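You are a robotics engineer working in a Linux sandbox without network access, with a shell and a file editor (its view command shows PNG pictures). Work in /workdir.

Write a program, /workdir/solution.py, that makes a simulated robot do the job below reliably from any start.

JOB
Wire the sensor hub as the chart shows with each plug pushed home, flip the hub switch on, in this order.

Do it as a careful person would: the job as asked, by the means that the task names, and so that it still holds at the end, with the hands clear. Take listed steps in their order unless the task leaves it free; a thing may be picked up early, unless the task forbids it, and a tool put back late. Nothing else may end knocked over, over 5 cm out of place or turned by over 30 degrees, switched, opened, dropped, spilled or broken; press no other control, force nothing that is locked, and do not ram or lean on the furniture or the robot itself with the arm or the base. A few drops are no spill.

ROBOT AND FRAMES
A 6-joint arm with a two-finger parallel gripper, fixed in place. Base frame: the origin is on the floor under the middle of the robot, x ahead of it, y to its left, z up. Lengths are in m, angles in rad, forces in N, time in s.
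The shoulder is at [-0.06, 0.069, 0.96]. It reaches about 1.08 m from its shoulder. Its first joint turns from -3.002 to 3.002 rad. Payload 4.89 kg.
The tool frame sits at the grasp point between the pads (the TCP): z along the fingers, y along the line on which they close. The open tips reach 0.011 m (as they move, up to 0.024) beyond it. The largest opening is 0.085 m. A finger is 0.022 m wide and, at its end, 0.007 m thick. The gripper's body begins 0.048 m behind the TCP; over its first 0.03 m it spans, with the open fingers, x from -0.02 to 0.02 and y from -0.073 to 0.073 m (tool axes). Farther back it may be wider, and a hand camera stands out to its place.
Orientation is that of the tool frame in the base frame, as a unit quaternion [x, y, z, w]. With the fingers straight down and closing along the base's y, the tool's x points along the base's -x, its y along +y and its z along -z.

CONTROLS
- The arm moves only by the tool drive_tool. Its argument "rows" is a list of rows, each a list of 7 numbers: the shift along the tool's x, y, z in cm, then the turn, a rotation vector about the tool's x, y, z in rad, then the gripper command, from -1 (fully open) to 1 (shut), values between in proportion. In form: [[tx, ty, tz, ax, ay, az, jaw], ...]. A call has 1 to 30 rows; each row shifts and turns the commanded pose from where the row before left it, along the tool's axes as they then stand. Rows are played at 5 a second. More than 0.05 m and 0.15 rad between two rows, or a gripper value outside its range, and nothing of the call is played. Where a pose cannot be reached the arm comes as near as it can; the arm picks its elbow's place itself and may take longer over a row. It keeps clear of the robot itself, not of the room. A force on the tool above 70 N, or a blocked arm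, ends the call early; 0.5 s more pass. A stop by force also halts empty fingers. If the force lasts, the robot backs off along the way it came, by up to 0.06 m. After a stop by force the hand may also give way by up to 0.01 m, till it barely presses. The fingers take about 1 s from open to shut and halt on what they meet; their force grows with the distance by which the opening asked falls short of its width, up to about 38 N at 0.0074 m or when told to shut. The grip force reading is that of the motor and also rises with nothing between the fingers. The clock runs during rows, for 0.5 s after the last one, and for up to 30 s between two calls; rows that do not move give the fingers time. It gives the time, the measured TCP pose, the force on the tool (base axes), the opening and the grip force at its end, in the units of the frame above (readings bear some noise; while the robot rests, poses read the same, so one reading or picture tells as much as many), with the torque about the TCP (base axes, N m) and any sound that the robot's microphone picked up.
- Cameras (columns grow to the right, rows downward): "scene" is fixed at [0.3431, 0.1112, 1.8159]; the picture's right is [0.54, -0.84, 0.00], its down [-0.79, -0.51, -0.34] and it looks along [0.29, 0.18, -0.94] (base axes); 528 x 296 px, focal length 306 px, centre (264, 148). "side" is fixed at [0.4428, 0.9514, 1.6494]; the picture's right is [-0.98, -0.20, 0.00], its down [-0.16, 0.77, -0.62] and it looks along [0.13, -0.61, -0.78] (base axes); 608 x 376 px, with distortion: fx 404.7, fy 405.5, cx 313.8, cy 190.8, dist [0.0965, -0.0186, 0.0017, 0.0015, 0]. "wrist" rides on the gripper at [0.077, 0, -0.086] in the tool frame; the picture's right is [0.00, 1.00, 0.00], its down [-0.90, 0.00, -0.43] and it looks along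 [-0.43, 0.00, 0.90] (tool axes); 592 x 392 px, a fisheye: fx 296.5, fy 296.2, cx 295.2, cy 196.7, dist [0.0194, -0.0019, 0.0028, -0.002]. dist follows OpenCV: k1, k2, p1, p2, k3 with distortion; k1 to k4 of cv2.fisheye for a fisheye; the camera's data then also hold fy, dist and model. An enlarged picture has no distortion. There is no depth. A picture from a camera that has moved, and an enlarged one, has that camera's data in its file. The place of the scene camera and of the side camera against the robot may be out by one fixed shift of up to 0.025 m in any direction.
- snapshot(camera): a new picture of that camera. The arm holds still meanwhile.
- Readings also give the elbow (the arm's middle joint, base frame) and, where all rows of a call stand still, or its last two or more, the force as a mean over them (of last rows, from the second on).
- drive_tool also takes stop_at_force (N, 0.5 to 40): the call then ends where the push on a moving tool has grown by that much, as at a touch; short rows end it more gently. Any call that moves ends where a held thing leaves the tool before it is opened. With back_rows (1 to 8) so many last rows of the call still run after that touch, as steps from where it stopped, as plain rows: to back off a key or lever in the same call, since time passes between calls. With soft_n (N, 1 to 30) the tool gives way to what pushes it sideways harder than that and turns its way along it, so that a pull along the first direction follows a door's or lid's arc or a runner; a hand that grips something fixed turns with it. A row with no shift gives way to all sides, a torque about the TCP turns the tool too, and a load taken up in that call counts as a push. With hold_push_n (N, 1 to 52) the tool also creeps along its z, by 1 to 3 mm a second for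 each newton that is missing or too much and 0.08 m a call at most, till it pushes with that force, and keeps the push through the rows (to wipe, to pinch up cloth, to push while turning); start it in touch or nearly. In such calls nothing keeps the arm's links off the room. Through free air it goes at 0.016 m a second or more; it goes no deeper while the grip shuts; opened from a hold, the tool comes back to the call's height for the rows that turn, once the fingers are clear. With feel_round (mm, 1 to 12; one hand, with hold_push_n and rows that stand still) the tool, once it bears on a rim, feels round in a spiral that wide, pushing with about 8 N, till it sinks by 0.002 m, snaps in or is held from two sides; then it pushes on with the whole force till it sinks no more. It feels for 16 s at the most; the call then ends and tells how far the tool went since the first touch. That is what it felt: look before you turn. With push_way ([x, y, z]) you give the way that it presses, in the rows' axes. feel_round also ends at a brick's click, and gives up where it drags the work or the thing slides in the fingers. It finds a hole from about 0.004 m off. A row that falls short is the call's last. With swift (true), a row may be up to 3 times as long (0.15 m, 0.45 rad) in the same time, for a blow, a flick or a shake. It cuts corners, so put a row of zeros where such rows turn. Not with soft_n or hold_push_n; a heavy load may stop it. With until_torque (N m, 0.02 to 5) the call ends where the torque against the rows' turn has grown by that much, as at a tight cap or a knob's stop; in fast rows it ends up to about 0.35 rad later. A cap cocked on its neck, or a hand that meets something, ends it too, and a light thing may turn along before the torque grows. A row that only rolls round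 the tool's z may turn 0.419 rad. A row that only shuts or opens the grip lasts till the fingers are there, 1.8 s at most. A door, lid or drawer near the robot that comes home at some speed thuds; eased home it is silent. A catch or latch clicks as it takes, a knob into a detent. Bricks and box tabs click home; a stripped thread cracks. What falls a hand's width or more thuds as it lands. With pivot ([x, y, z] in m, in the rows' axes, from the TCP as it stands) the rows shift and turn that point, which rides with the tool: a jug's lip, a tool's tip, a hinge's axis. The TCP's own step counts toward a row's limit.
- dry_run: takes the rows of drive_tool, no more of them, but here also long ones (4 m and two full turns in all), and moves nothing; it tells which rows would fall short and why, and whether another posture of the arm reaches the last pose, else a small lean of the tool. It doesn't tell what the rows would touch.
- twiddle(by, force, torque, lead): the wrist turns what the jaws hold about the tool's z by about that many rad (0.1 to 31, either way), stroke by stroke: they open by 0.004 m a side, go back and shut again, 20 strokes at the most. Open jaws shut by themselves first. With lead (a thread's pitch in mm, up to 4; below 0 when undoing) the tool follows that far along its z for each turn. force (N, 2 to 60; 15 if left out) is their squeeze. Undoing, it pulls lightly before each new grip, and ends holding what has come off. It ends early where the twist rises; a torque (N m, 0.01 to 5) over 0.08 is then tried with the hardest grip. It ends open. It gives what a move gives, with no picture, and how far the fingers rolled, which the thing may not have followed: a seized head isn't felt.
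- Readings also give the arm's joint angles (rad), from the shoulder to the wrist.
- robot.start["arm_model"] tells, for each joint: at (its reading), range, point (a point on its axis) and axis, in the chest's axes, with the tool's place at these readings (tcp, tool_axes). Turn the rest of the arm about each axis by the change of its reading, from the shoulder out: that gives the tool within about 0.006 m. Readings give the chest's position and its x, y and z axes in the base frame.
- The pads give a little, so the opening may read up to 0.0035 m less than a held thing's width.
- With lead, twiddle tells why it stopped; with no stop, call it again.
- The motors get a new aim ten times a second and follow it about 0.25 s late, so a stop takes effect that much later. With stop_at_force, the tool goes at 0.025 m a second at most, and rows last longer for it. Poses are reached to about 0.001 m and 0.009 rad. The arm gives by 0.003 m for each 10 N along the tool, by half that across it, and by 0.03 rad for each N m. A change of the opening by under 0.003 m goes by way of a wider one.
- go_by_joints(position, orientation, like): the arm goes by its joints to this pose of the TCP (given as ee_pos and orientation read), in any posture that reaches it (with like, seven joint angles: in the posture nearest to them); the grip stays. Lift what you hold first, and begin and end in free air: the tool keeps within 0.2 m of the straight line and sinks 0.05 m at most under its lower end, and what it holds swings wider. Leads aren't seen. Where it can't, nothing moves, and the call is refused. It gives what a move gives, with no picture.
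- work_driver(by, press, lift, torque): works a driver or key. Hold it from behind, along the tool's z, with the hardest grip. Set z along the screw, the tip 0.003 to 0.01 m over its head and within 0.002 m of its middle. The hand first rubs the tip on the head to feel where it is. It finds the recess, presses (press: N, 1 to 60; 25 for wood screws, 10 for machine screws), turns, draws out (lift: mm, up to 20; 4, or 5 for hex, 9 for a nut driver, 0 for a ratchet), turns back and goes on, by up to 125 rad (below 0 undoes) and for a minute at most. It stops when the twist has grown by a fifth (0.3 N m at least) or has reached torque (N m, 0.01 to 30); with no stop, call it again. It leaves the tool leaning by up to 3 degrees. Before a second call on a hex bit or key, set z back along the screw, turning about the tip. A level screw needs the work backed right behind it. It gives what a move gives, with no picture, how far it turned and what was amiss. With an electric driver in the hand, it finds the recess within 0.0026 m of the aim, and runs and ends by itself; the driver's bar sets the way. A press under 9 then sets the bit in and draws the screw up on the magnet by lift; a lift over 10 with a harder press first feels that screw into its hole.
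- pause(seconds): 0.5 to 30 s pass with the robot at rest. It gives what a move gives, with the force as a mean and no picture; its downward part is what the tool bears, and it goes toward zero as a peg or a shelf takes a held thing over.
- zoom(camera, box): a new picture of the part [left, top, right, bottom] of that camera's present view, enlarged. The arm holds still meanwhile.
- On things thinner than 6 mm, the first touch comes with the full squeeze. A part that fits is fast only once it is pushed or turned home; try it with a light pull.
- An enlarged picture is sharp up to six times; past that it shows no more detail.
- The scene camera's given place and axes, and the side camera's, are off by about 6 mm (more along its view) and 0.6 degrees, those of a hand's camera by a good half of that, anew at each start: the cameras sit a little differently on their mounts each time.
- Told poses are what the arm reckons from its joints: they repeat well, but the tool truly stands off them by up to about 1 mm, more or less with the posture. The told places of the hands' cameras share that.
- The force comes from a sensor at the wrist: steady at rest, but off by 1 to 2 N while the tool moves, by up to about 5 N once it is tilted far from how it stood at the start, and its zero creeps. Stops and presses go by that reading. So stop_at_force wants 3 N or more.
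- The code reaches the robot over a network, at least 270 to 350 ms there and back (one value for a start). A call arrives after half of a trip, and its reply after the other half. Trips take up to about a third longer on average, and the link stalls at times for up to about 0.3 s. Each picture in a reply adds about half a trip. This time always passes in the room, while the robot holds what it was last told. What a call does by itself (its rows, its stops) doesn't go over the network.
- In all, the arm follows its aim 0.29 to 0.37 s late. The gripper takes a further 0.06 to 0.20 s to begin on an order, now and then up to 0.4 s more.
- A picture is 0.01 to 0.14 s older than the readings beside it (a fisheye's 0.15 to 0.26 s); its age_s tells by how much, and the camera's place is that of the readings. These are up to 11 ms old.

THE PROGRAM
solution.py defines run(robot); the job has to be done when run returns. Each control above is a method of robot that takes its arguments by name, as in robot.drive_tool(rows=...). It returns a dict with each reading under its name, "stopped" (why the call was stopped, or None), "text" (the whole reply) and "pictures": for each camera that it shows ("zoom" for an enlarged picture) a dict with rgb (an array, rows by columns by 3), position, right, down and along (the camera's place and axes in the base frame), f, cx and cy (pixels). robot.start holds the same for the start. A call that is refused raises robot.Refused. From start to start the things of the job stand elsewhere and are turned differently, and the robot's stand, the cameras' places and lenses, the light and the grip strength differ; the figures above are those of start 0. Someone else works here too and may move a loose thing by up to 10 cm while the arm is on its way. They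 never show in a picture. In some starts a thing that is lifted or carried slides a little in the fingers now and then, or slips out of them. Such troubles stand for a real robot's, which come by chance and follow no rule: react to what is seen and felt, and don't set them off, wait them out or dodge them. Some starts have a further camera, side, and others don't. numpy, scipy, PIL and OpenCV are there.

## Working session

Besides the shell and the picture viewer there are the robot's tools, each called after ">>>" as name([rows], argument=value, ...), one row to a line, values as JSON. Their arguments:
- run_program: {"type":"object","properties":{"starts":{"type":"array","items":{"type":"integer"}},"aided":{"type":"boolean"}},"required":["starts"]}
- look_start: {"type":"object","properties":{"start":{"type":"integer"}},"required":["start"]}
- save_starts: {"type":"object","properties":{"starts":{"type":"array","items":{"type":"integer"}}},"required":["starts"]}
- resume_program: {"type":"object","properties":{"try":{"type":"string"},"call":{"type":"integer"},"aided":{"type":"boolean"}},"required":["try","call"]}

Start 0 reads:
t: 0.0
ee_pos: [0.1921, 0.4995, 1.1279]
orientation: [0.001, 1.0, 0.0, -0.001]
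contact_force: [0.0, 0.0, 0.0]
torque: [0.0, 0.0, 0.0]
width: 0.0853
grip_force: 0.0
joint angles: [1.049, 0.016, 0.0, 1.592, 1.609, 1.569, 1.051]
elbow: [0.0569, 0.0101, 1.3851]
chest position: [-0.0002, -0.0002, 0.96]
chest axes: [[1.0, -0.0002, 0.0], [0.0002, 1.0, 0.0], [0.0, 0.0, 1.0]]
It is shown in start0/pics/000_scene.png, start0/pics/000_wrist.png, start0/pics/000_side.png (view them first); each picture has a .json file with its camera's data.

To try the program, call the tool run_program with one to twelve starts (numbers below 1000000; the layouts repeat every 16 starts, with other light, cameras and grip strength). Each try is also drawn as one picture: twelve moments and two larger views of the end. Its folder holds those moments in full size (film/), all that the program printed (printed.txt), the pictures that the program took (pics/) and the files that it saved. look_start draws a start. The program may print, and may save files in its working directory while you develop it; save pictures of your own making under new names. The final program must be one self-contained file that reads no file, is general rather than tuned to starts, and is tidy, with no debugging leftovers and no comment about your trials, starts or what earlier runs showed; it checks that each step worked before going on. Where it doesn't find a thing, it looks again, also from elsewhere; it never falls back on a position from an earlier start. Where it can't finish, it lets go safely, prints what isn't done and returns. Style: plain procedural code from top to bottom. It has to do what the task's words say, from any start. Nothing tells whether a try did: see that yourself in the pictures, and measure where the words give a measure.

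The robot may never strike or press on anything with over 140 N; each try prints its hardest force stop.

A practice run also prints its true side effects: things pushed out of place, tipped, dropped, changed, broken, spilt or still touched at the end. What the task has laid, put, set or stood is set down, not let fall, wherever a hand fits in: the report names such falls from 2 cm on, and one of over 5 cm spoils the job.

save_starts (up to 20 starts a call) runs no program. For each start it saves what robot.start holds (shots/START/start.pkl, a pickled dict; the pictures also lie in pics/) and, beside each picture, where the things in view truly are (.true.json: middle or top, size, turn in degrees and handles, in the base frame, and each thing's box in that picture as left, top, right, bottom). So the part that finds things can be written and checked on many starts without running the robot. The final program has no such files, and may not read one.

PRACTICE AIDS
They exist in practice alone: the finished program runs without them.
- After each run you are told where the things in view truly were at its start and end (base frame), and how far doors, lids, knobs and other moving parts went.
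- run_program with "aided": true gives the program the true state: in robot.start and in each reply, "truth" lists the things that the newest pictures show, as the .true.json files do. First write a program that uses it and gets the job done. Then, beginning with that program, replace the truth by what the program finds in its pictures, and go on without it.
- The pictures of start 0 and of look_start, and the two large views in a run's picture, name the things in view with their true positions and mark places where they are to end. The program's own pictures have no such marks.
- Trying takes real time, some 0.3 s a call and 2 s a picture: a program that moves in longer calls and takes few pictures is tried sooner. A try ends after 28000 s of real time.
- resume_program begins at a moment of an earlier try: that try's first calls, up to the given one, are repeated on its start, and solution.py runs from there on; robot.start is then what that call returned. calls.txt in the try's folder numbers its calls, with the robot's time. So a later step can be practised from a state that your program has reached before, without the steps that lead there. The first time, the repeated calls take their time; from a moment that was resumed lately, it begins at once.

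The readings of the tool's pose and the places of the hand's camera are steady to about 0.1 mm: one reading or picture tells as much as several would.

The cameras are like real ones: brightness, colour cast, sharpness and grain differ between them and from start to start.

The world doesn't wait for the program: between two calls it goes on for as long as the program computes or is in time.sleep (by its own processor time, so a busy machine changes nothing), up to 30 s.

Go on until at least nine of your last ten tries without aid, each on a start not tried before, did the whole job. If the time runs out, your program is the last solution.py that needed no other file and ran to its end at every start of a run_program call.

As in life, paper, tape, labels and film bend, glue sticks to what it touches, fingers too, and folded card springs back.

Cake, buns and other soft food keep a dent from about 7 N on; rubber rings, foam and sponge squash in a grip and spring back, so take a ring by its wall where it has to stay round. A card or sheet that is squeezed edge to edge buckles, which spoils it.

```bash
cd /workdir; ls -laR . | head -50; for f in start0/pics/*.json; do echo $f; cat $f; echo; done; nproc; free -g; python3 -c "import cv2, numpy, scipy; print(cv2.__version__, numpy.__version__, scipy.__version__)"; pip list 2>/dev/null | head -50
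```

```text
.:
total 16
drwxr-xr-x  4 agent agent 4096 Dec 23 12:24 .
drwxr-xr-x 22 root  root  4096 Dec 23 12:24 ..
drwxr-xr-x  2 agent agent 4096 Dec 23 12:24 pics
drwxr-xr-x  3 agent agent 4096 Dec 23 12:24 start0

./pics:
total 8
drwxr-xr-x 2 agent agent 4096 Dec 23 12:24 .
drwxr-xr-x 4 agent agent 4096 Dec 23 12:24 ..

./start0:
total 12
drwxr-xr-x 3 agent agent 4096 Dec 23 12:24 .
drwxr-xr-x 4 agent agent 4096 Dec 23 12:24 ..
drwxr-xr-x 2 agent agent 4096 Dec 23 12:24 pics

./start0/pics:
total 952
drwxr-xr-x 2 agent agent   4096 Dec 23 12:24 .
drwxr-xr-x 3 agent agent   4096 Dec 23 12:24 ..
-rw-r--r-- 1 agent agent    197 Jan  1  1970 000_scene.json
-rw-r--r-- 1 agent agent 252300 Jan  1  1970 000_scene.png
-rw-r--r-- 1 agent agent    276 Jan  1  1970 000_side.json
-rw-r--r-- 1 agent agent 389098 Jan  1  1970 000_side.png
-rw-r--r-- 1 agent agent    265 Jan  1  1970 000_wrist.json
-rw-r--r-- 1 agent agent 309968 Jan  1  1970 000_wrist.png
start0/pics/000_scene.json
{"position": [0.3431, 0.1112, 1.8159], "right": [0.544, -0.8391, 0.0], "down": [-0.7891, -0.5117, -0.3398], "along": [0.2851, 0.1849, -0.9405], "f": 306.3, "cx": 264.0, "cy": 148.0, "age_s": 0.025}
start0/pics/000_side.json
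{"position": [0.4428, 0.9514, 1.6494], "right": [-0.9792, -0.2028, 0.0], "down": [-0.1588, 0.7668, -0.6219], "along": [0.1261, -0.609, -0.7831], "f": 404.7, "cx": 313.8, "cy": 190.8, "fy": 405.5, "dist": [0.0965, -0.0186, 0.0017, 0.0015, 0], "model": "radial", "age_s": 0.021}
start0/pics/000_wrist.json
{"position": [0.1153, 0.5, 1.2134], "right": [0.0018, 1.0, 0.0009], "down": [0.9032, -0.0021, 0.4292], "along": [0.4292, 0.0, -0.9032], "f": 296.5, "cx": 295.2, "cy": 196.7, "fy": 296.2, "dist": [0.0194, -0.0019, 0.0028, -0.002], "model": "fisheye", "age_s": 0.195}
2
               total        used        free      shared  buff/cache   available
Mem:               3           0           3           0           0           3
Swap:              0           0           0
4.12.0 2.3.5 1.16.1
```

View /workdir/start0/pics/000_scene.png

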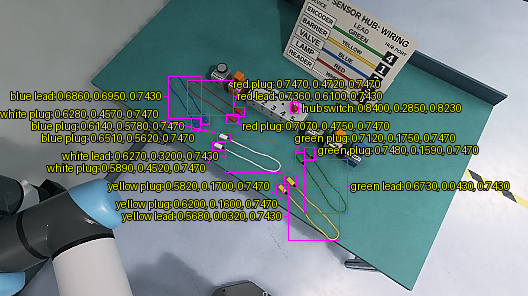

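View /workdir/start0/pics/000_wrist.png

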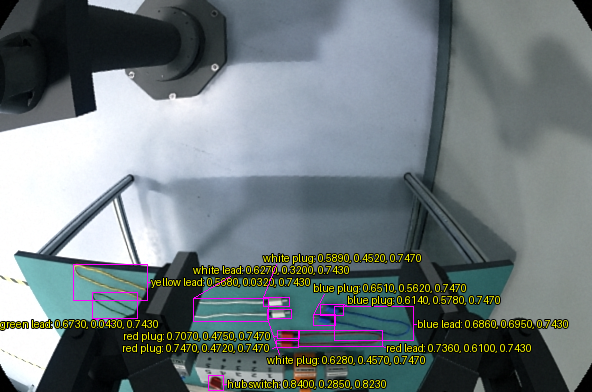

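View /workdir/start0/pics/000_side.png

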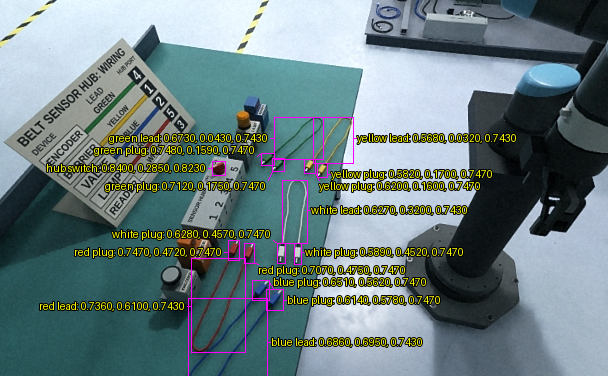

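>>> save_starts(starts=[0,1,2,3,4,5,6,7,8,9,10,11,12,13,14,15])

```text
shots/0: start.pkl, pics/000_scene.true.json, pics/000_wrist.true.json, pics/000_side.true.json
shots/1: start.pkl, pics/000_scene.true.json, pics/000_wrist.true.json, pics/000_side.true.json
shots/2: start.pkl, pics/000_scene.true.json, pics/000_wrist.true.json, pics/000_side.true.json
shots/3: start.pkl, pics/000_scene.true.json, pics/000_wrist.true.json, pics/000_side.true.json
shots/4: start.pkl, pics/000_scene.true.json, pics/000_wrist.true.json, pics/000_side.true.json
shots/5: start.pkl, pics/000_scene.true.json, pics/000_wrist.true.json, pics/000_side.true.json
shots/6: start.pkl, pics/000_scene.true.json, pics/000_wrist.true.json, pics/000_side.true.json
shots/7: start.pkl, pics/000_scene.true.json, pics/000_wrist.true.json, pics/000_side.true.json
shots/8: start.pkl, pics/000_scene.true.json, pics/000_wrist.true.json, pics/000_side.true.json
shots/9: start.pkl, pics/000_scene.true.json, pics/000_wrist.true.json, pics/000_side.true.json
shots/10: start.pkl, pics/000_scene.true.json, pics/000_wrist.true.json, pics/000_side.true.json
shots/11: start.pkl, pics/000_scene.true.json, pics/000_wrist.true.json, pics/000_side.true.json
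shots/12: start.pkl, pics/000_scene.true.json, pics/000_wrist.true.json, pics/000_side.true.json
shots/13: start.pkl, pics/000_scene.true.json, pics/000_wrist.true.json, pics/000_side.true.json
shots/14: start.pkl, pics/000_scene.true.json, pics/000_wrist.true.json, pics/000_side.true.json
shots/15: start.pkl, pics/000_scene.true.json, pics/000_wrist.true.json, pics/000_side.true.json
```

```bash
cd /workdir; mkdir -p dev; cat > dev/mont.py <<'E'
import cv2,numpy as np,pickle
for name,rng in (('a',range(0,8)),('b',range(8,16))):
    ims=[]
    for s in rng:
        d=pickle.load(open(f'shots/{s}/start.pkl','rb'))
        im=d['pictures']['scene']['rgb'][:,:,::-1].copy()
        print(s,im.shape,list(d['pictures']),d['ee_pos'],d['pictures']['scene']['position'],d['pictures']['scene']['f'],d['pictures']['wrist']['rgb'].shape,d['pictures']['wrist']['f'])
        im=cv2.resize(im,(792,444),interpolation=cv2.INTER_CUBIC)
        cv2.putText(im,str(s),(10,30),0,1,(0,0,255),2)
        ims.append(im)
    cv2.imwrite(f'dev/m{name}.png',np.vstack([np.hstack(ims[i:i+2]) for i in range(0,8,2)]))
E
python3 dev/mont.py
```

```text
0 (296, 528, 3) ['scene', 'wrist', 'side'] [0.1921, 0.4995, 1.1279] [0.3431 0.1112 1.8159] 306.3 (392, 592, 3) 296.5
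1 (296, 528, 3) ['scene', 'wrist', 'side'] [0.4853, 0.243, 1.148] [0.5219 0.1189 1.8477] 269.2 (392, 592, 3) 296.5
2 (296, 528, 3) ['scene', 'wrist', 'side'] [0.5128, 0.0273, 1.1088] [0.3995 0.4584 1.7907] 312.0 (392, 592, 3) 296.5
3 (296, 528, 3) ['scene', 'wrist', 'side'] [0.462, 0.3165, 1.1875] [0.5329 0.3109 1.7859] 324.0 (392, 592, 3) 296.5
4 (296, 528, 3) ['scene', 'wrist', 'side'] [0.2883, 0.3449, 1.0895] [0.5177 0.0997 1.7926] 284.0 (392, 592, 3) 296.5
5 (296, 528, 3) ['scene', 'wrist', 'side'] [0.5379, -0.1027, 1.1245] [0.3168 0.1938 1.7939] 336.8 (392, 592, 3) 296.5
6 (296, 528, 3) ['scene', 'wrist', 'side'] [0.5499, -0.1091, 1.1289] [0.5305 0.3028 1.8215] 347.6 (392, 592, 3) 296.5
7 (296, 528, 3) ['scene', 'wrist', 'side'] [0.5359, 0.1443, 1.1201] [0.4691 0.2229 1.8145] 373.3 (392, 592, 3) 296.5
8 (296, 528, 3) ['scene', 'wrist', 'side'] [0.607, 0.1327, 1.1409] [0.7535 0.3096 1.8989] 386.5 (392, 592, 3) 296.5
9 (296, 528, 3) ['scene', 'wrist', 'side'] [0.5124, -0.1611, 1.177] [0.4464 0.4649 1.8123] 307.8 (392, 592, 3) 296.5
10 (296, 528, 3) ['scene', 'wrist', 'side'] [0.5585, -0.0533, 1.093] [0.3916 0.2777 1.789 ] 312.0 (392, 592, 3) 296.5
11 (296, 528, 3) ['scene', 'wrist', 'side'] [0.5556, -0.1421, 1.1739] [0.3673 0.0869 1.7598] 271.6 (392, 592, 3) 296.5
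12 (296, 528, 3) ['scene', 'wrist', 'side'] [0.218, 0.4477, 1.1417] [0.4507 0.368  1.8592] 396.8 (392, 592, 3) 296.5
13 (296, 528, 3) ['scene', 'wrist', 'side'] [0.2438, 0.4774, 1.1036] [0.4191 0.2541 1.8057] 324.5 (392, 592, 3) 296.5
14 (296, 528, 3) ['scene', 'wrist', 'side'] [0.5338, 0.2715, 1.0979] [0.8602 0.23   2.1906] 406.6 (392, 592, 3) 296.5
15 (296, 528, 3) ['scene', 'wrist', 'side'] [0.2064, 0.3811, 1.1701] [0.3224 0.2102 1.8074] 382.7 (392, 592, 3) 296.5
```

View /workdir/dev/ma.png

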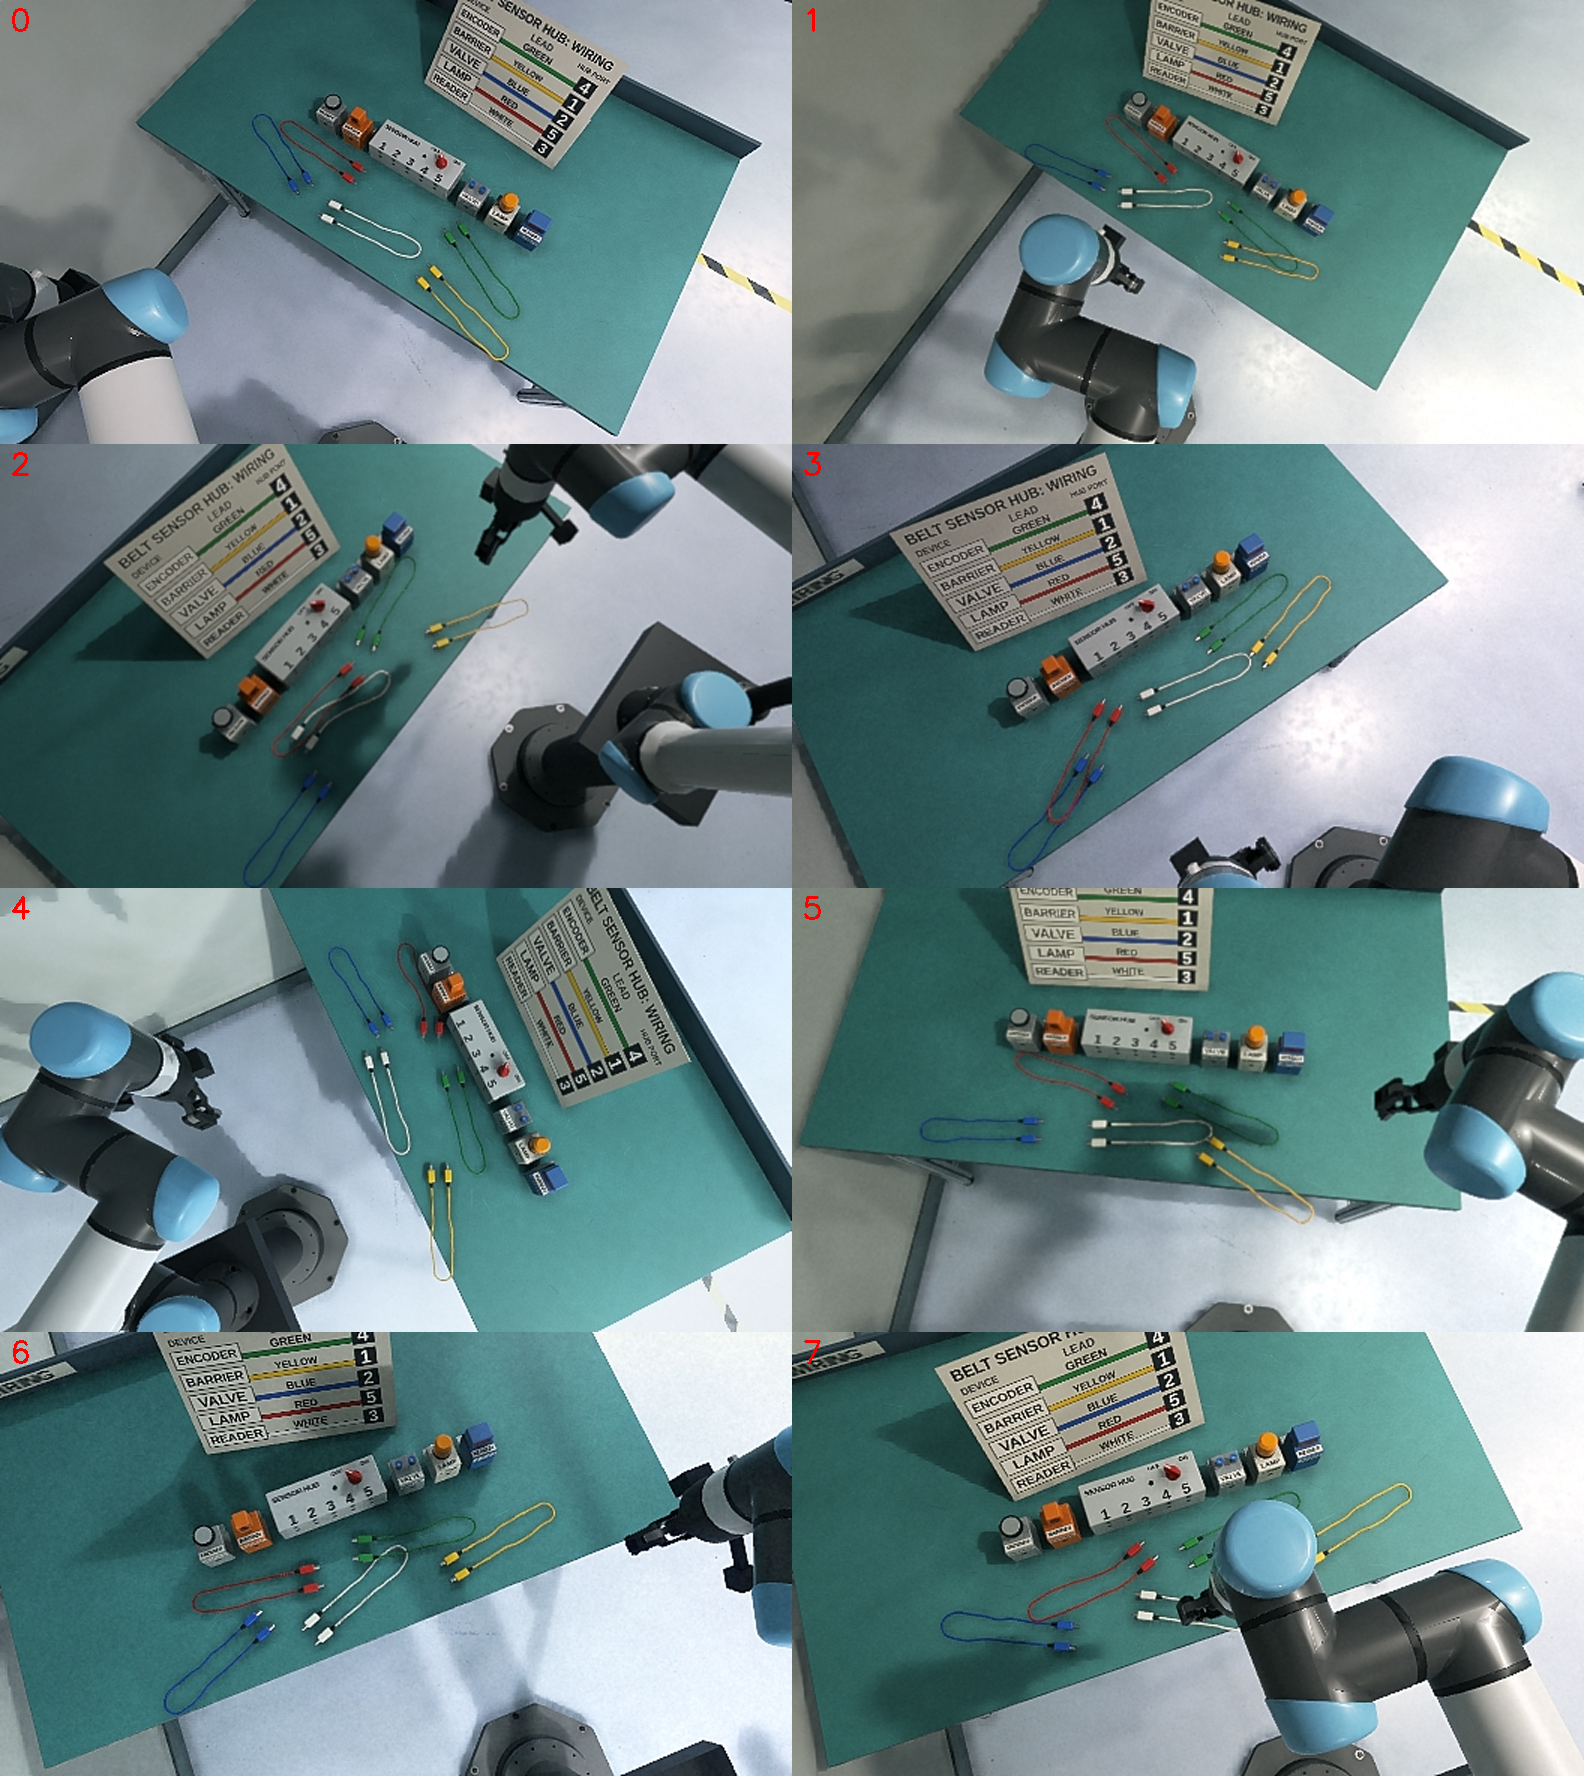

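View /workdir/dev/mb.png

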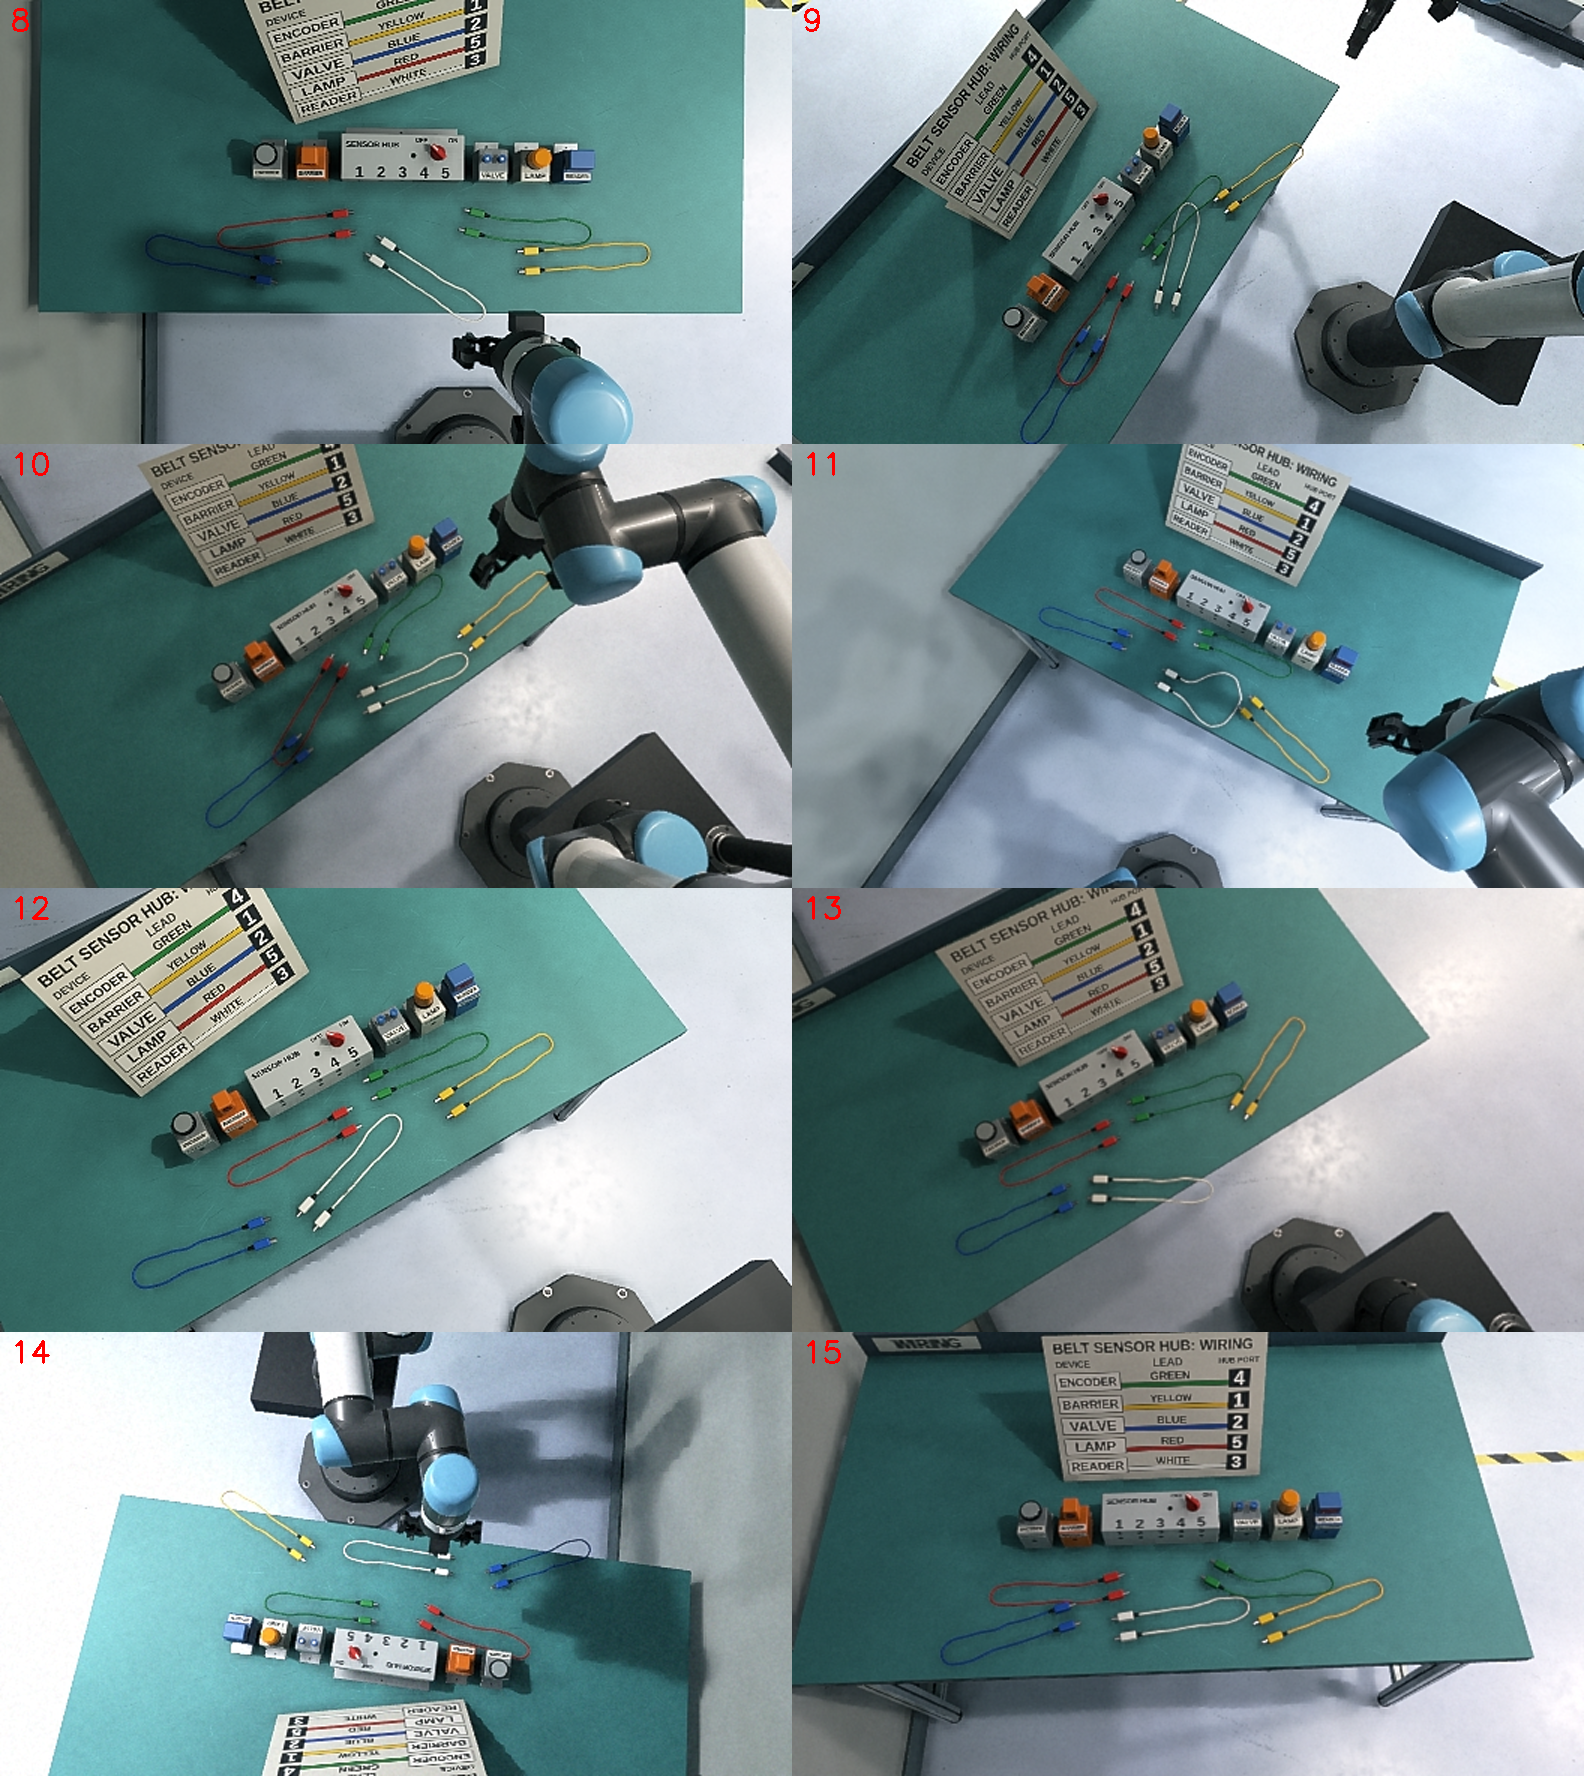

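```bash
cd /workdir; cat > dev/tr.py <<'E'
import json,glob,pickle,numpy as np
for s in range(16):
    th={}
    for f in glob.glob(f'shots/{s}/pics/*.true.json'):
        for t in json.load(open(f))['things']:
            th[(t['name'],tuple(t['centre']))]=t
    d=pickle.load(open(f'shots/{s}/start.pkl','rb'))
    print('==',s,d['chest position'],d['chest axes'][0],d['orientation'],d['joint angles'])
    for k,t in sorted(th.items()):
        if 'plug' in k[0]: print('  ',k[0][:3],t['centre'],t['yaw'],t['tilt'],end=';')
        elif 'lead' not in k[0]: print('  ',k[0],t['centre'],t.get('pivot'),t.get('now'),end=';')
    print()
E
python3 dev/tr.py
```

```text
== 0 [-0.0002, -0.0002, 0.96] [1.0, -0.0002, 0.0] [0.001, 1.0, 0.0, -0.001] [1.049, 0.016, 0.0, 1.592, 1.609, 1.569, 1.051]
   blu [0.614, 0.578, 0.747] 67.0 90;   blu [0.651, 0.562, 0.747] 74.0 90;   gre [0.712, 0.175, 0.747] 64.0 90;   gre [0.748, 0.159, 0.747] 67.0 90;   hub switch [0.84, 0.285, 0.823] [0.84, 0.285, 0.812] 0.0;   red [0.707, 0.475, 0.747] 93.0 90;   red [0.747, 0.472, 0.747] 85.0 90;   whi [0.589, 0.452, 0.747] 97.0 90;   whi [0.628, 0.457, 0.747] 99.0 90;   yel [0.582, 0.17, 0.747] 68.0 90;   yel [0.62, 0.16, 0.747] 77.0 90;
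== 1 [0.0, -0.0001, 0.9599] [1.0, 0.0, 0.0] [0.0, 1.0, 0.0, 0.0] [0.243, -0.049, 0.0, 1.606, 1.557, 1.571, 0.241]
   blu [0.626, 0.481, 0.747] 101.0 90;   blu [0.666, 0.488, 0.747] 108.0 90;   gre [0.751, 0.129, 0.747] 83.0 90;   gre [0.79, 0.123, 0.747] 102.0 90;   hub switch [0.89, 0.185, 0.823] [0.89, 0.185, 0.812] 0.0;   red [0.746, 0.341, 0.747] 85.0 90;   red [0.785, 0.333, 0.747] 77.0 90;   whi [0.627, 0.378, 0.747] 123.0 90;   whi [0.661, 0.4, 0.747] 125.0 90;   yel [0.66, 0.061, 0.747] 114.0 90;   yel [0.698, 0.071, 0.748] -73.0 89;
== 2 [0.0, 0.0, 0.9601] [1.0, -0.0002, 0.0] [0.0, 1.0, 0.0, 0.0] [-0.239, -0.136, 0.0, 1.784, 1.649, 1.571, -0.239]
   blu [0.528, 0.542, 0.747] 94.0 90;   blu [0.568, 0.544, 0.747] 101.0 90;   gre [0.653, 0.202, 0.747] 111.0 90;   gre [0.69, 0.216, 0.747] 107.0 90;   hub switch [0.79, 0.235, 0.823] [0.79, 0.235, 0.812] 0.0;   red [0.625, 0.308, 0.747] 78.0 90;   red [0.665, 0.301, 0.747] 78.0 90;   whi [0.617, 0.477, 0.747] 103.0 90;   whi [0.656, 0.48, 0.747] 89.0 90;   yel [0.526, 0.113, 0.747] -65.0 90;   yel [0.56, 0.093, 0.747] -38.0 90;
== 3 [-0.0001, 0.0, 0.96] [1.0, -0.0002, 0.0] [0.0, 1.0, 0.0, 0.0] [0.403, 0.01, 0.0, 1.445, 1.456, 1.571, 0.403]
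   blu [0.708, 0.416, 0.747] 116.0 90;   blu [0.743, 0.43, 0.747] 124.0 90;   gre [0.802, 0.048, 0.747] 96.0 90;   gre [0.841, 0.053, 0.747] 99.0 90;   hub switch [0.94, 0.135, 0.823] [0.94, 0.135, 0.812] 0.0;   red [0.792, 0.316, 0.747] 103.0 90;   red [0.823, 0.341, 0.747] 88.0 90;   whi [0.755, 0.242, 0.747] 79.0 90;   whi [0.794, 0.235, 0.747] 82.0 90;   yel [0.709, -0.034, 0.747] 100.0 90;   yel [0.747, -0.025, 0.747] 112.0 90;
== 4 [0.0002, 0.0001, 0.9601] [1.0, -0.0002, 0.0] [-0.001, 1.0, 0.0, 0.0] [0.656, -0.234, 0.0, 1.913, 1.679, 1.571, 0.654]
   blu [0.617, 0.43, 0.747] 96.0 90;   blu [0.657, 0.434, 0.747] 103.0 90;   gre [0.721, 0.23, 0.747] 78.0 90;   gre [0.76, 0.223, 0.747] 80.0 90;   hub switch [0.84, 0.185, 0.823] [0.84, 0.185, 0.812] 0.0;   red [0.733, 0.377, 0.747] 59.0 90;   red [0.768, 0.358, 0.747] 87.0 90;   whi [0.572, 0.354, 0.747] 79.0 90;   whi [0.611, 0.347, 0.747] 81.0 90;   yel [0.588, 0.037, 0.747] 9.0 90;   yel [0.625, 0.021, 0.747] 7.0 90;
== 5 [-0.0, 0.0001, 0.9601] [1.0, -0.0002, 0.0] [0.0, 1.0, 0.0, 0.0] [-0.489, -0.051, 0.0, 1.667, 1.616, 1.571, -0.489]
   blu [0.538, 0.556, 0.747] 95.0 90;   blu [0.578, 0.56, 0.747] 103.0 90;   gre [0.649, 0.263, 0.747] 69.0 90;   gre [0.687, 0.25, 0.747] 73.0 90;   hub switch [0.79, 0.285, 0.823] [0.79, 0.285, 0.812] 0.0;   red [0.635, 0.402, 0.747] 63.0 90;   red [0.67, 0.383, 0.747] 62.0 90;   whi [0.545, 0.407, 0.747] 95.0 90;   whi [0.585, 0.412, 0.747] 99.0 90;   yel [0.531, 0.178, 0.747] -47.0 90;   yel [0.567, 0.159, 0.748] 60.0 91;
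== 6 [0.0001, 0.0001, 0.96] [1.0, -0.0002, 0.0] [0.0, 1.0, 0.0, 0.0] [-0.489, -0.019, 0.0, 1.627, 1.607, 1.571, -0.489]
   blu [0.671, 0.519, 0.747] 113.0 90;   blu [0.708, 0.534, 0.747] 120.0 90;   gre [0.742, 0.272, 0.748] -108.0 90;   gre [0.78, 0.26, 0.747] 70.0 90;   hub switch [0.89, 0.235, 0.823] [0.89, 0.235, 0.812] 0.0;   red [0.724, 0.399, 0.747] 88.0 90;   red [0.763, 0.393, 0.747] 80.0 90;   whi [0.624, 0.404, 0.747] 110.0 90;   whi [0.661, 0.419, 0.747] 115.0 90;   yel [0.637, 0.1, 0.747] 93.0 90;   yel [0.676, 0.107, 0.747] 102.0 90;
== 7 [0.0, -0.0001, 0.9601] [1.0, -0.0002, 0.0] [0.0, 1.0, 0.0, 0.0] [0.023, -0.03, 0.0, 1.658, 1.628, 1.571, 0.023]
   blu [0.603, 0.436, 0.747] 66.0 90;   blu [0.639, 0.419, 0.747] 78.0 90;   gre [0.675, 0.134, 0.747] 99.0 90;   gre [0.715, 0.141, 0.747] 101.0 90;   hub switch [0.84, 0.135, 0.823] [0.84, 0.135, 0.812] 0.0;   red [0.701, 0.235, 0.747] 114.0 90;   red [0.737, 0.251, 0.747] 118.0 90;   whi [0.607, 0.27, 0.747] 44.0 90;   whi [0.643, 0.252, 0.747] 52.0 90;   yel [0.605, -0.083, 0.747] 96.0 90;   yel [0.644, -0.074, 0.747] 105.0 90;
== 8 [-0.0001, -0.0, 0.9599] [1.0, -0.0002, 0.0] [0.0, 1.0, 0.001, 0.001] [-0.002, 0.129, 0.0, 1.44, 1.569, 1.569, -0.003]
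   blu [0.646, 0.516, 0.747] 79.0 90;   blu [0.686, 0.508, 0.747] 86.0 90;   gre [0.742, 0.109, 0.747] 78.0 90;   gre [0.781, 0.099, 0.747] 74.0 90;   hub switch [0.89, 0.185, 0.823] [0.89, 0.185, 0.812] 0.0;   red [0.737, 0.363, 0.747] 104.0 90;   red [0.776, 0.368, 0.747] 96.0 90;   whi [0.685, 0.296, 0.747] 51.0 90;   whi [0.718, 0.274, 0.747] 53.0 90;   yel [0.666, -0.012, 0.747] 87.0 90;   yel [0.706, -0.009, 0.747] 95.0 90;
== 9 [-0.0001, 0.0002, 0.96] [1.0, -0.0002, 0.0] [0.0, 1.0, 0.0, 0.0] [-0.625, -0.068, 0.0, 1.55, 1.48, 1.571, -0.623]
   blu [0.667, 0.502, 0.747] 93.0 90;   blu [0.706, 0.504, 0.747] 102.0 90;   gre [0.676, 0.25, 0.748] -94.0 89;   gre [0.711, 0.245, 0.747] 46.0 90;   hub switch [0.84, 0.235, 0.823] [0.84, 0.235, 0.812] 0.0;   red [0.683, 0.369, 0.747] 100.0 90;   red [0.723, 0.372, 0.747] 94.0 90;   whi [0.579, 0.323, 0.747] 41.0 90;   whi [0.615, 0.341, 0.747] 120.0 90;   yel [0.588, 0.06, 0.747] 60.0 90;   yel [0.626, 0.047, 0.747] 62.0 90;
== 10 [-0.0001, 0.0001, 0.9599] [1.0, -0.0002, 0.0] [-0.001, 1.0, 0.001, 0.0] [-0.377, -0.014, 0.0, 1.712, 1.698, 1.569, -0.379]
   blu [0.554, 0.414, 0.747] -37.0 90;   blu [0.594, 0.418, 0.748] -85.0 89;   gre [0.648, 0.133, 0.747] 136.0 90;   gre [0.681, 0.155, 0.747] 117.0 90;   hub switch [0.79, 0.135, 0.823] [0.79, 0.135, 0.812] 0.0;   red [0.66, 0.241, 0.747] 131.0 90;   red [0.695, 0.258, 0.747] 115.0 90;   whi [0.55, 0.229, 0.747] 77.0 90;   whi [0.589, 0.221, 0.747] 80.0 90;   yel [0.536, -0.05, 0.747] 88.0 90;   yel [0.576, -0.047, 0.747] 97.0 90;
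== 11 [0.0001, -0.0002, 0.9599] [1.0, -0.0002, 0.0] [0.001, 1.0, 0.0, 0.0] [-0.541, 0.016, 0.0, 1.477, 1.492, 1.571, -0.541]
   blu [0.612, 0.446, 0.747] 99.0 90;   blu [0.651, 0.452, 0.747] 106.0 90;   gre [0.719, 0.244, 0.747] 105.0 90;   gre [0.757, 0.254, 0.747] 101.0 90;   hub switch [0.84, 0.185, 0.823] [0.84, 0.185, 0.812] 0.0;   red [0.702, 0.337, 0.747] 97.0 90;   red [0.742, 0.337, 0.747] 88.0 90;   whi [0.572, 0.283, 0.747] 119.0 90;   whi [0.612, 0.282, 0.747] 44.0 90;   yel [0.61, 0.069, 0.748] 75.0 90;   yel [0.648, 0.057, 0.747] 75.0 90;
== 12 [-0.0, -0.0, 0.9601] [1.0, 0.0, 0.0] [-0.002, 1.0, -0.001, -0.001] [0.944, -0.086, 0.0, 1.655, 1.567, 1.571, 0.942]
   blu [0.635, 0.536, 0.747] 80.0 90;   blu [0.675, 0.529, 0.747] 87.0 90;   gre [0.773, 0.202, 0.747] 83.0 90;   gre [0.813, 0.198, 0.747] 86.0 90;   hub switch [0.89, 0.235, 0.823] [0.89, 0.235, 0.812] 0.0;   red [0.741, 0.297, 0.747] 94.0 90;   red [0.781, 0.295, 0.747] 86.0 90;   whi [0.619, 0.42, 0.747] 108.0 90;   whi [0.657, 0.433, 0.747] 111.0 90;   yel [0.67, 0.095, 0.747] 87.0 90;   yel [0.71, 0.098, 0.747] 95.0 90;
== 13 [-0.0001, 0.0002, 0.96] [1.0, 0.0, 0.0] [0.003, 1.0, 0.001, 0.001] [0.939, 0.007, 0.0, 1.665, 1.676, 1.571, 0.944]
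   blu [0.577, 0.448, 0.747] 84.0 90;   blu [0.617, 0.444, 0.747] 91.0 90;   gre [0.661, 0.214, 0.747] 73.0 90;   gre [0.7, 0.202, 0.747] 71.0 90;   hub switch [0.79, 0.185, 0.823] [0.79, 0.185, 0.812] 0.0;   red [0.65, 0.302, 0.747] 90.0 90;   red [0.69, 0.297, 0.747] 82.0 90;   whi [0.556, 0.379, 0.747] -10.0 90;   whi [0.59, 0.357, 0.747] 1.0 90;   yel [0.552, -0.001, 0.747] 107.0 90;   yel [0.586, 0.015, 0.747] 120.0 90;
== 14 [-0.0, -0.0001, 0.9602] [1.0, 0.0, 0.0] [0.0, 1.0, 0.0, 0.0] [0.272, 0.094, 0.0, 1.588, 1.682, 1.571, 0.272]
   blu [0.492, 0.432, 0.747] -176.0 90;   blu [0.528, 0.45, 0.747] 167.0 90;   gre [0.617, 0.141, 0.747] 91.0 90;   gre [0.657, 0.142, 0.747] 93.0 90;   hub switch [0.74, 0.135, 0.823] [0.74, 0.135, 0.812] 0.0;   red [0.612, 0.299, 0.747] 73.0 90;   red [0.649, 0.285, 0.747] 69.0 90;   whi [0.479, 0.308, 0.747] 87.0 90;   whi [0.519, 0.306, 0.747] 90.0 90;   yel [0.489, -0.025, 0.747] -30.0 90;   yel [0.524, -0.043, 0.747] -3.0 90;
== 15 [0.0002, -0.0, 0.9599] [1.0, 0.0, 0.0] [0.0, 1.0, 0.001, 0.0] [0.869, -0.248, 0.0, 1.717, 1.47, 1.571, 0.869]
   blu [0.671, 0.434, 0.747] 107.0 90;   blu [0.709, 0.445, 0.747] 114.0 90;   gre [0.752, 0.152, 0.747] 66.0 90;   gre [0.785, 0.13, 0.747] 41.0 90;   hub switch [0.89, 0.185, 0.823] [0.89, 0.185, 0.812] 0.0;   red [0.73, 0.341, 0.747] 101.0 90;   red [0.769, 0.351, 0.747] 105.0 90;   whi [0.647, 0.317, 0.747] 97.0 90;   whi [0.687, 0.323, 0.747] 100.0 90;   yel [0.635, 0.04, 0.747] 102.0 90;   yel [0.672, 0.053, 0.747] 111.0 90;
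```

```bash
cd /workdir; cat > solution.py <<'E'
import numpy as np, pickle
from scipy.spatial.transform import Rotation as Rot
DOWN=np.array([[-1,0,0],[0,1,0],[0,0,-1.]])
S={}
def pose(r): return np.array(r['ee_pos']), Rot.from_quat(r['orientation']).as_matrix()
def rows_to(p0,R0,p1,R1,jaw,step=0.04,turn=0.12):
    rv=Rot.from_matrix(R0.T@R1).as_rotvec()
    n=max(1,int(np.ceil(max(np.linalg.norm(p1-p0)/step,np.linalg.norm(rv)/turn))))
    rows=[];R=R0
    for i in range(n):
        rows.append([*(R.T@(p1-p0)/n*100),*(rv/n),jaw]); R=R@Rot.from_rotvec(rv/n).as_matrix()
    return [[float(x) for x in r] for r in rows]
def go(robot,p,R,jaw=-1):
    p0,R0=pose(S['r']); rows=rows_to(p0,R0,np.array(p),R,jaw)
    while rows:
        S['r']=robot.drive_tool(rows=rows[:30]); rows=rows[30:]
    print('go',p,S['r']['text'],list(S['r'].get('pictures',{})))
def run(robot):
    S['r']=robot.start
    log=[]
    sw=[t for t in robot.start['truth'] if t['name']=='hub switch'][0]['pivot']
    hx,hy=sw[0],sw[1]+0.035
    def snap():
        r=robot.snapshot(camera='wrist'); log.append(r); print(r['text']); return r
    def tilt(a): return Rot.from_euler('y',-a,degrees=True).as_matrix()@DOWN
    go(robot,[hx-0.15,hy,1.05],DOWN); snap()
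    go(robot,[hx-0.12,hy,0.90],DOWN); snap()
    go(robot,[hx-0.09,hy,0.80],DOWN); snap()
    log.append(robot.zoom(camera='wrist',box=[148,180,444,376]))
    print(log[-1]['text'])
    go(robot,[hx-0.09,hy,0.80],tilt(30)); snap()
    log.append(robot.zoom(camera='wrist',box=[148,100,444,296]))
    go(robot,[hx-0.09,hy+0.17,0.80],tilt(30)); snap()
    log.append(robot.zoom(camera='wrist',box=[148,100,444,296]))
    go(robot,[hx-0.09,hy-0.2,0.80],tilt(30)); snap()
    log.append(robot.zoom(camera='wrist',box=[148,100,444,296]))
    pl=[t for t in robot.start['truth'] if t['name']=='yellow plug'][0]['centre']
    go(robot,[pl[0]+0.02,pl[1],0.80],DOWN); snap()
    log.append(robot.zoom(camera='wrist',box=[148,100,444,296]))
    go(robot,[hx-0.1,hy,1.0],tilt(30)); snap()
    pickle.dump(log,open('log.pkl','wb'))
E
```

```text
(no output)
```

>>> run_program(starts=[0], aided=true)

```text
start 0: the program ran to its end; ended at 25 s after 21 calls; force stops 0; side effects: none; picture: runs/002_start0/film.png
truly, at the start (base frame, m): green lead middle [0.673, 0.043, 0.743]; green plug middle [0.712, 0.175, 0.747], turned 64.0 degrees; green plug middle [0.748, 0.159, 0.747], turned 67.0 degrees; yellow lead middle [0.568, 0.032, 0.743]; yellow plug middle [0.582, 0.17, 0.747], turned 68.0 degrees; yellow plug middle [0.62, 0.16, 0.747], turned 77.0 degrees; blue lead middle [0.686, 0.695, 0.743]; blue plug middle [0.614, 0.578, 0.747], turned 67.0 degrees; blue plug middle [0.651, 0.562, 0.747], turned 74.0 degrees; red lead middle [0.736, 0.61, 0.743]; red plug middle [0.707, 0.475, 0.747], turned 93.0 degrees; red plug middle [0.747, 0.472, 0.747], turned 85.0 degrees; white lead middle [0.627, 0.32, 0.743]; white plug middle [0.589, 0.452, 0.747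], turned 97.0 degrees; white plug middle [0.628, 0.457, 0.747], turned 99.0 degrees; hub switch middle [0.84, 0.285, 0.823], turned to 0.0 degrees (shut 0.0, open 90.0)
truly, at the end (base frame, m): green lead middle [0.673, 0.043, 0.743]; green plug middle [0.712, 0.175, 0.747], turned 64.0 degrees; green plug middle [0.748, 0.159, 0.747], turned 67.0 degrees; yellow lead middle [0.568, 0.032, 0.743]; yellow plug middle [0.582, 0.17, 0.747], turned 68.0 degrees; yellow plug middle [0.62, 0.16, 0.747], turned 77.0 degrees; blue lead middle [0.686, 0.695, 0.743]; blue plug middle [0.614, 0.578, 0.747], turned 67.0 degrees; blue plug middle [0.651, 0.562, 0.747], turned 74.0 degrees; red lead middle [0.736, 0.61, 0.743]; red plug middle [0.707, 0.475, 0.747], turned 93.0 degrees; red plug middle [0.747, 0.472, 0.747], turned 85.0 degrees; white lead middle [0.627, 0.32, 0.743]; white plug middle [0.589, 0.452, 0.747], turned 97.0 degrees; white plug middle [0.628, 0.457, 0.747], turned 99.0 degrees; hub switch middle [0.84, 0.285, 0.823], turned to 0.0 degrees (shut 0.0, open 90.0)
truly, parts that move: hub switch turns from 0 (shut) to 90 (open) degrees: 0 at the start, 0 to 0 on the way, 0 at the end
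-0.0002, 0.96]
chest axes: [[1.0, 0.0, 0.0], [0.0, 1.0, 0.0], [0.0, 0.0, 1.0]] []
taken
1.60 times; it has an f, cx and cy of its own
go [0.75, 0.31999999999999995, 0.8] t: 11.3
ee_pos: [0.7501, 0.3202, 0.7996]
orientation: [0.0, 0.966, 0.001, 0.258]
contact_force: [1.1, -0.3, 0.5]
torque: [0.06, 0.17, -0.02]
width: 0.0853
grip_force: 0.0
joint angles: [0.305, 0.782, 0.0, 1.662, 2.946, 1.721, 0.267]
elbow: [0.3439, 0.0969, 1.2609]
joints allow a turn about the tool's z of: [2.793, -3.316]
chest position: [-0.0002, -0.0002, 0.96]
chest axes: [[1.0, 0.0, 0.0], [0.0, 1.0, -0.0001], [0.0, 0.0001, 1.0]] []
taken
go [0.75, 0.49, 0.8] t: 14.2
ee_pos: [0.7502, 0.4901, 0.7993]
orientation: [0.0, 0.966, -0.002, 0.258]
contact_force: [0.9, -1.2, -0.1]
torque: [0.14, 0.11, 0.05]
width: 0.0853
grip_force: 0.1
joint angles: [0.532, 0.942, 0.0, 1.302, 2.702, 1.831, 0.473]
elbow: [0.353, 0.1811, 1.2099]
joints allow a turn about the tool's z of: [2.443, -3.491]
chest position: [-0.0002, -0.0002, 0.96]
chest axes: [[1.0, 0.0001, 0.0], [-0.0001, 1.0, 0.0], [0.0, 0.0, 1.0]] []
taken
go [0.75, 0.11999999999999994, 0.8] t: 18.1
ee_pos: [0.7501, 0.1199, 0.7995]
orientation: [0.0, 0.965, 0.002, 0.261]
contact_force: [2.3, 0.4, 0.0]
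torque: [-0.07, 0.3, -0.06]
width: 0.0853
grip_force: 0.1
joint angles: [-0.026, 0.684, 0.0, 1.892, 3.103, 1.553, -0.023]
elbow: [0.3291, -0.0, 1.2889]
joints allow a turn about the tool's z of: [2.967, -2.967]
chest position: [-0.0002, -0.0003, 0.96]
chest axes: [[1.0, -0.0001, 0.0], [0.0001, 1.0, 0.0], [0.0, 0.0, 1.0]] []
taken
go [0.602, 0.17, 0.8] t: 20.9
ee_pos: [0.6022, 0.17, 0.8003]
orientation: [0.0, 1.0, -0.002, 0.003]
contact_force: [0.4, 0.1, -0.2]
torque: [0.01, 0.06, -0.01]
width: 0.0853
grip_force: 0.0
joint angles: [0.068, 0.475, 0.0, 1.951, 2.431, 1.574, 0.066]
elbow: [0.2541, 0.0197, 1.3379]
joints allow a turn about the tool's z of: [2.967, -3.142]
chest position: [-0.0002, -0.0002, 0.96]
chest axes: [[1.0, 0.0, 0.0], [0.0, 1.0, 0.0], [0.0, 0.0, 1.0]] []
taken
go [0.74, 0.31999999999999995, 1.0] t: 24.4
ee_pos: [0.7415, 0.3194, 0.9995]
orientation: [0.002, 0.967, 0.001, 0.255]
contact_force: [1.0, -0.2, -0.5]
torque: [0.02, 0.09, -0.04]
width: 0.0853
grip_force: 0.1
joint angles: [0.307, 0.475, 0.0, 1.56, 2.529, 1.719, 0.274]
elbow: [0.243, 0.0649, 1.3379]
joints allow a turn about the tool's z of: [2.793, -3.316]
chest position: [-0.0002, -0.0002, 0.96]
chest axes: [[1.0, 0.0001, 0.0], [-0.0001, 1.0, 0.0], [0.0, 0.0, 1.0]] []
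taken
```

```bash
cd /workdir; ls runs/002_start0 runs/002_start0/pics; cat runs/002_start0/calls.txt | cut -c1-200; head -30 runs/002_start0/printed.txt
```

```text
runs/002_start0:
calls.txt
film
film.png
log.pkl
pics
printed.txt
solution.py

runs/002_start0/pics:
000_scene.json
000_scene.png
000_side.json
000_side.png
000_wrist.json
000_wrist.png
002_wrist.json
002_wrist.png
005_wrist.json
005_wrist.png
007_wrist.json
007_wrist.png
008_zoom.json
008_zoom.png
011_wrist.json
011_wrist.png
012_zoom.json
012_zoom.png
014_wrist.json
014_wrist.png
015_zoom.json
015_zoom.png
018_wrist.json
018_wrist.png
019_zoom.json
019_zoom.png
021_wrist.json
021_wrist.png
022_zoom.json
022_zoom.png
025_wrist.json
025_wrist.png
1 3.6 s drive_tool
2 4.1 s snapshot
3 6.0 s drive_tool
4 6.4 s snapshot
5 8.2 s drive_tool
6 8.5 s snapshot
7 9.0 s zoom
8 11.3 s drive_tool
9 11.6 s snapshot
10 12.1 s zoom
11 14.2 s drive_tool
12 14.5 s snapshot
13 14.9 s zoom
14 18.1 s drive_tool
15 18.4 s snapshot
16 18.8 s zoom
17 20.9 s drive_tool
18 21.2 s snapshot
19 21.7 s zoom
20 24.4 s drive_tool
21 24.8 s snapshot
go [0.69, 0.31999999999999995, 1.05] t: 3.6
ee_pos: [0.6908, 0.3196, 1.0502]
orientation: [0.001, 1.0, 0.001, -0.002]
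contact_force: [-0.4, -0.4, -0.1]
torque: [0.05, -0.05, -0.01]
width: 0.0853
grip_force: 0.1
joint angles: [0.278, 0.503, 0.0, 1.169, 1.67, 1.569, 0.279]
elbow: [0.255, 0.063, 1.3319]
joints allow a turn about the tool's z of: [2.793, -3.316]
chest position: [-0.0002, -0.0002, 0.96]
chest axes: [[1.0, -0.0001, 0.0], [0.0001, 1.0, 0.0], [0.0, 0.0, 1.0]] []
taken
go [0.72, 0.31999999999999995, 0.9] t: 6.0
ee_pos: [0.7203, 0.3205, 0.9013]
orientation: [0.001, 1.0, -0.002, 0.003]
contact_force: [0.3, -0.1, 0.5]
torque: [0.03, 0.05, 0.0]
width: 0.0853
grip_force: 0.0
joint angles: [0.269, 0.658, 0.0, 1.314, 1.977, 1.576, 0.271]
elbow: [0.3088, 0.076, 1.2961]
joints allow a turn about the tool's z of: [2.793, -3.316]
chest position: [-0.0002, -0.0002, 0.96]
chest axes: [[1.0, 0.0, 0.0], [0.0, 1.0, 0.0], [0.0, 0.0, 1.0]] []
taken
go [0.75, 0.31999999999999995, 0.8] t: 8.2
ee_pos: [0.7499, 0.3206, 0.7999]
orientation: [-0.003, 1.0, 0.001, 0.0]
contact_force: [0.3, 0.4, 1.1]
```

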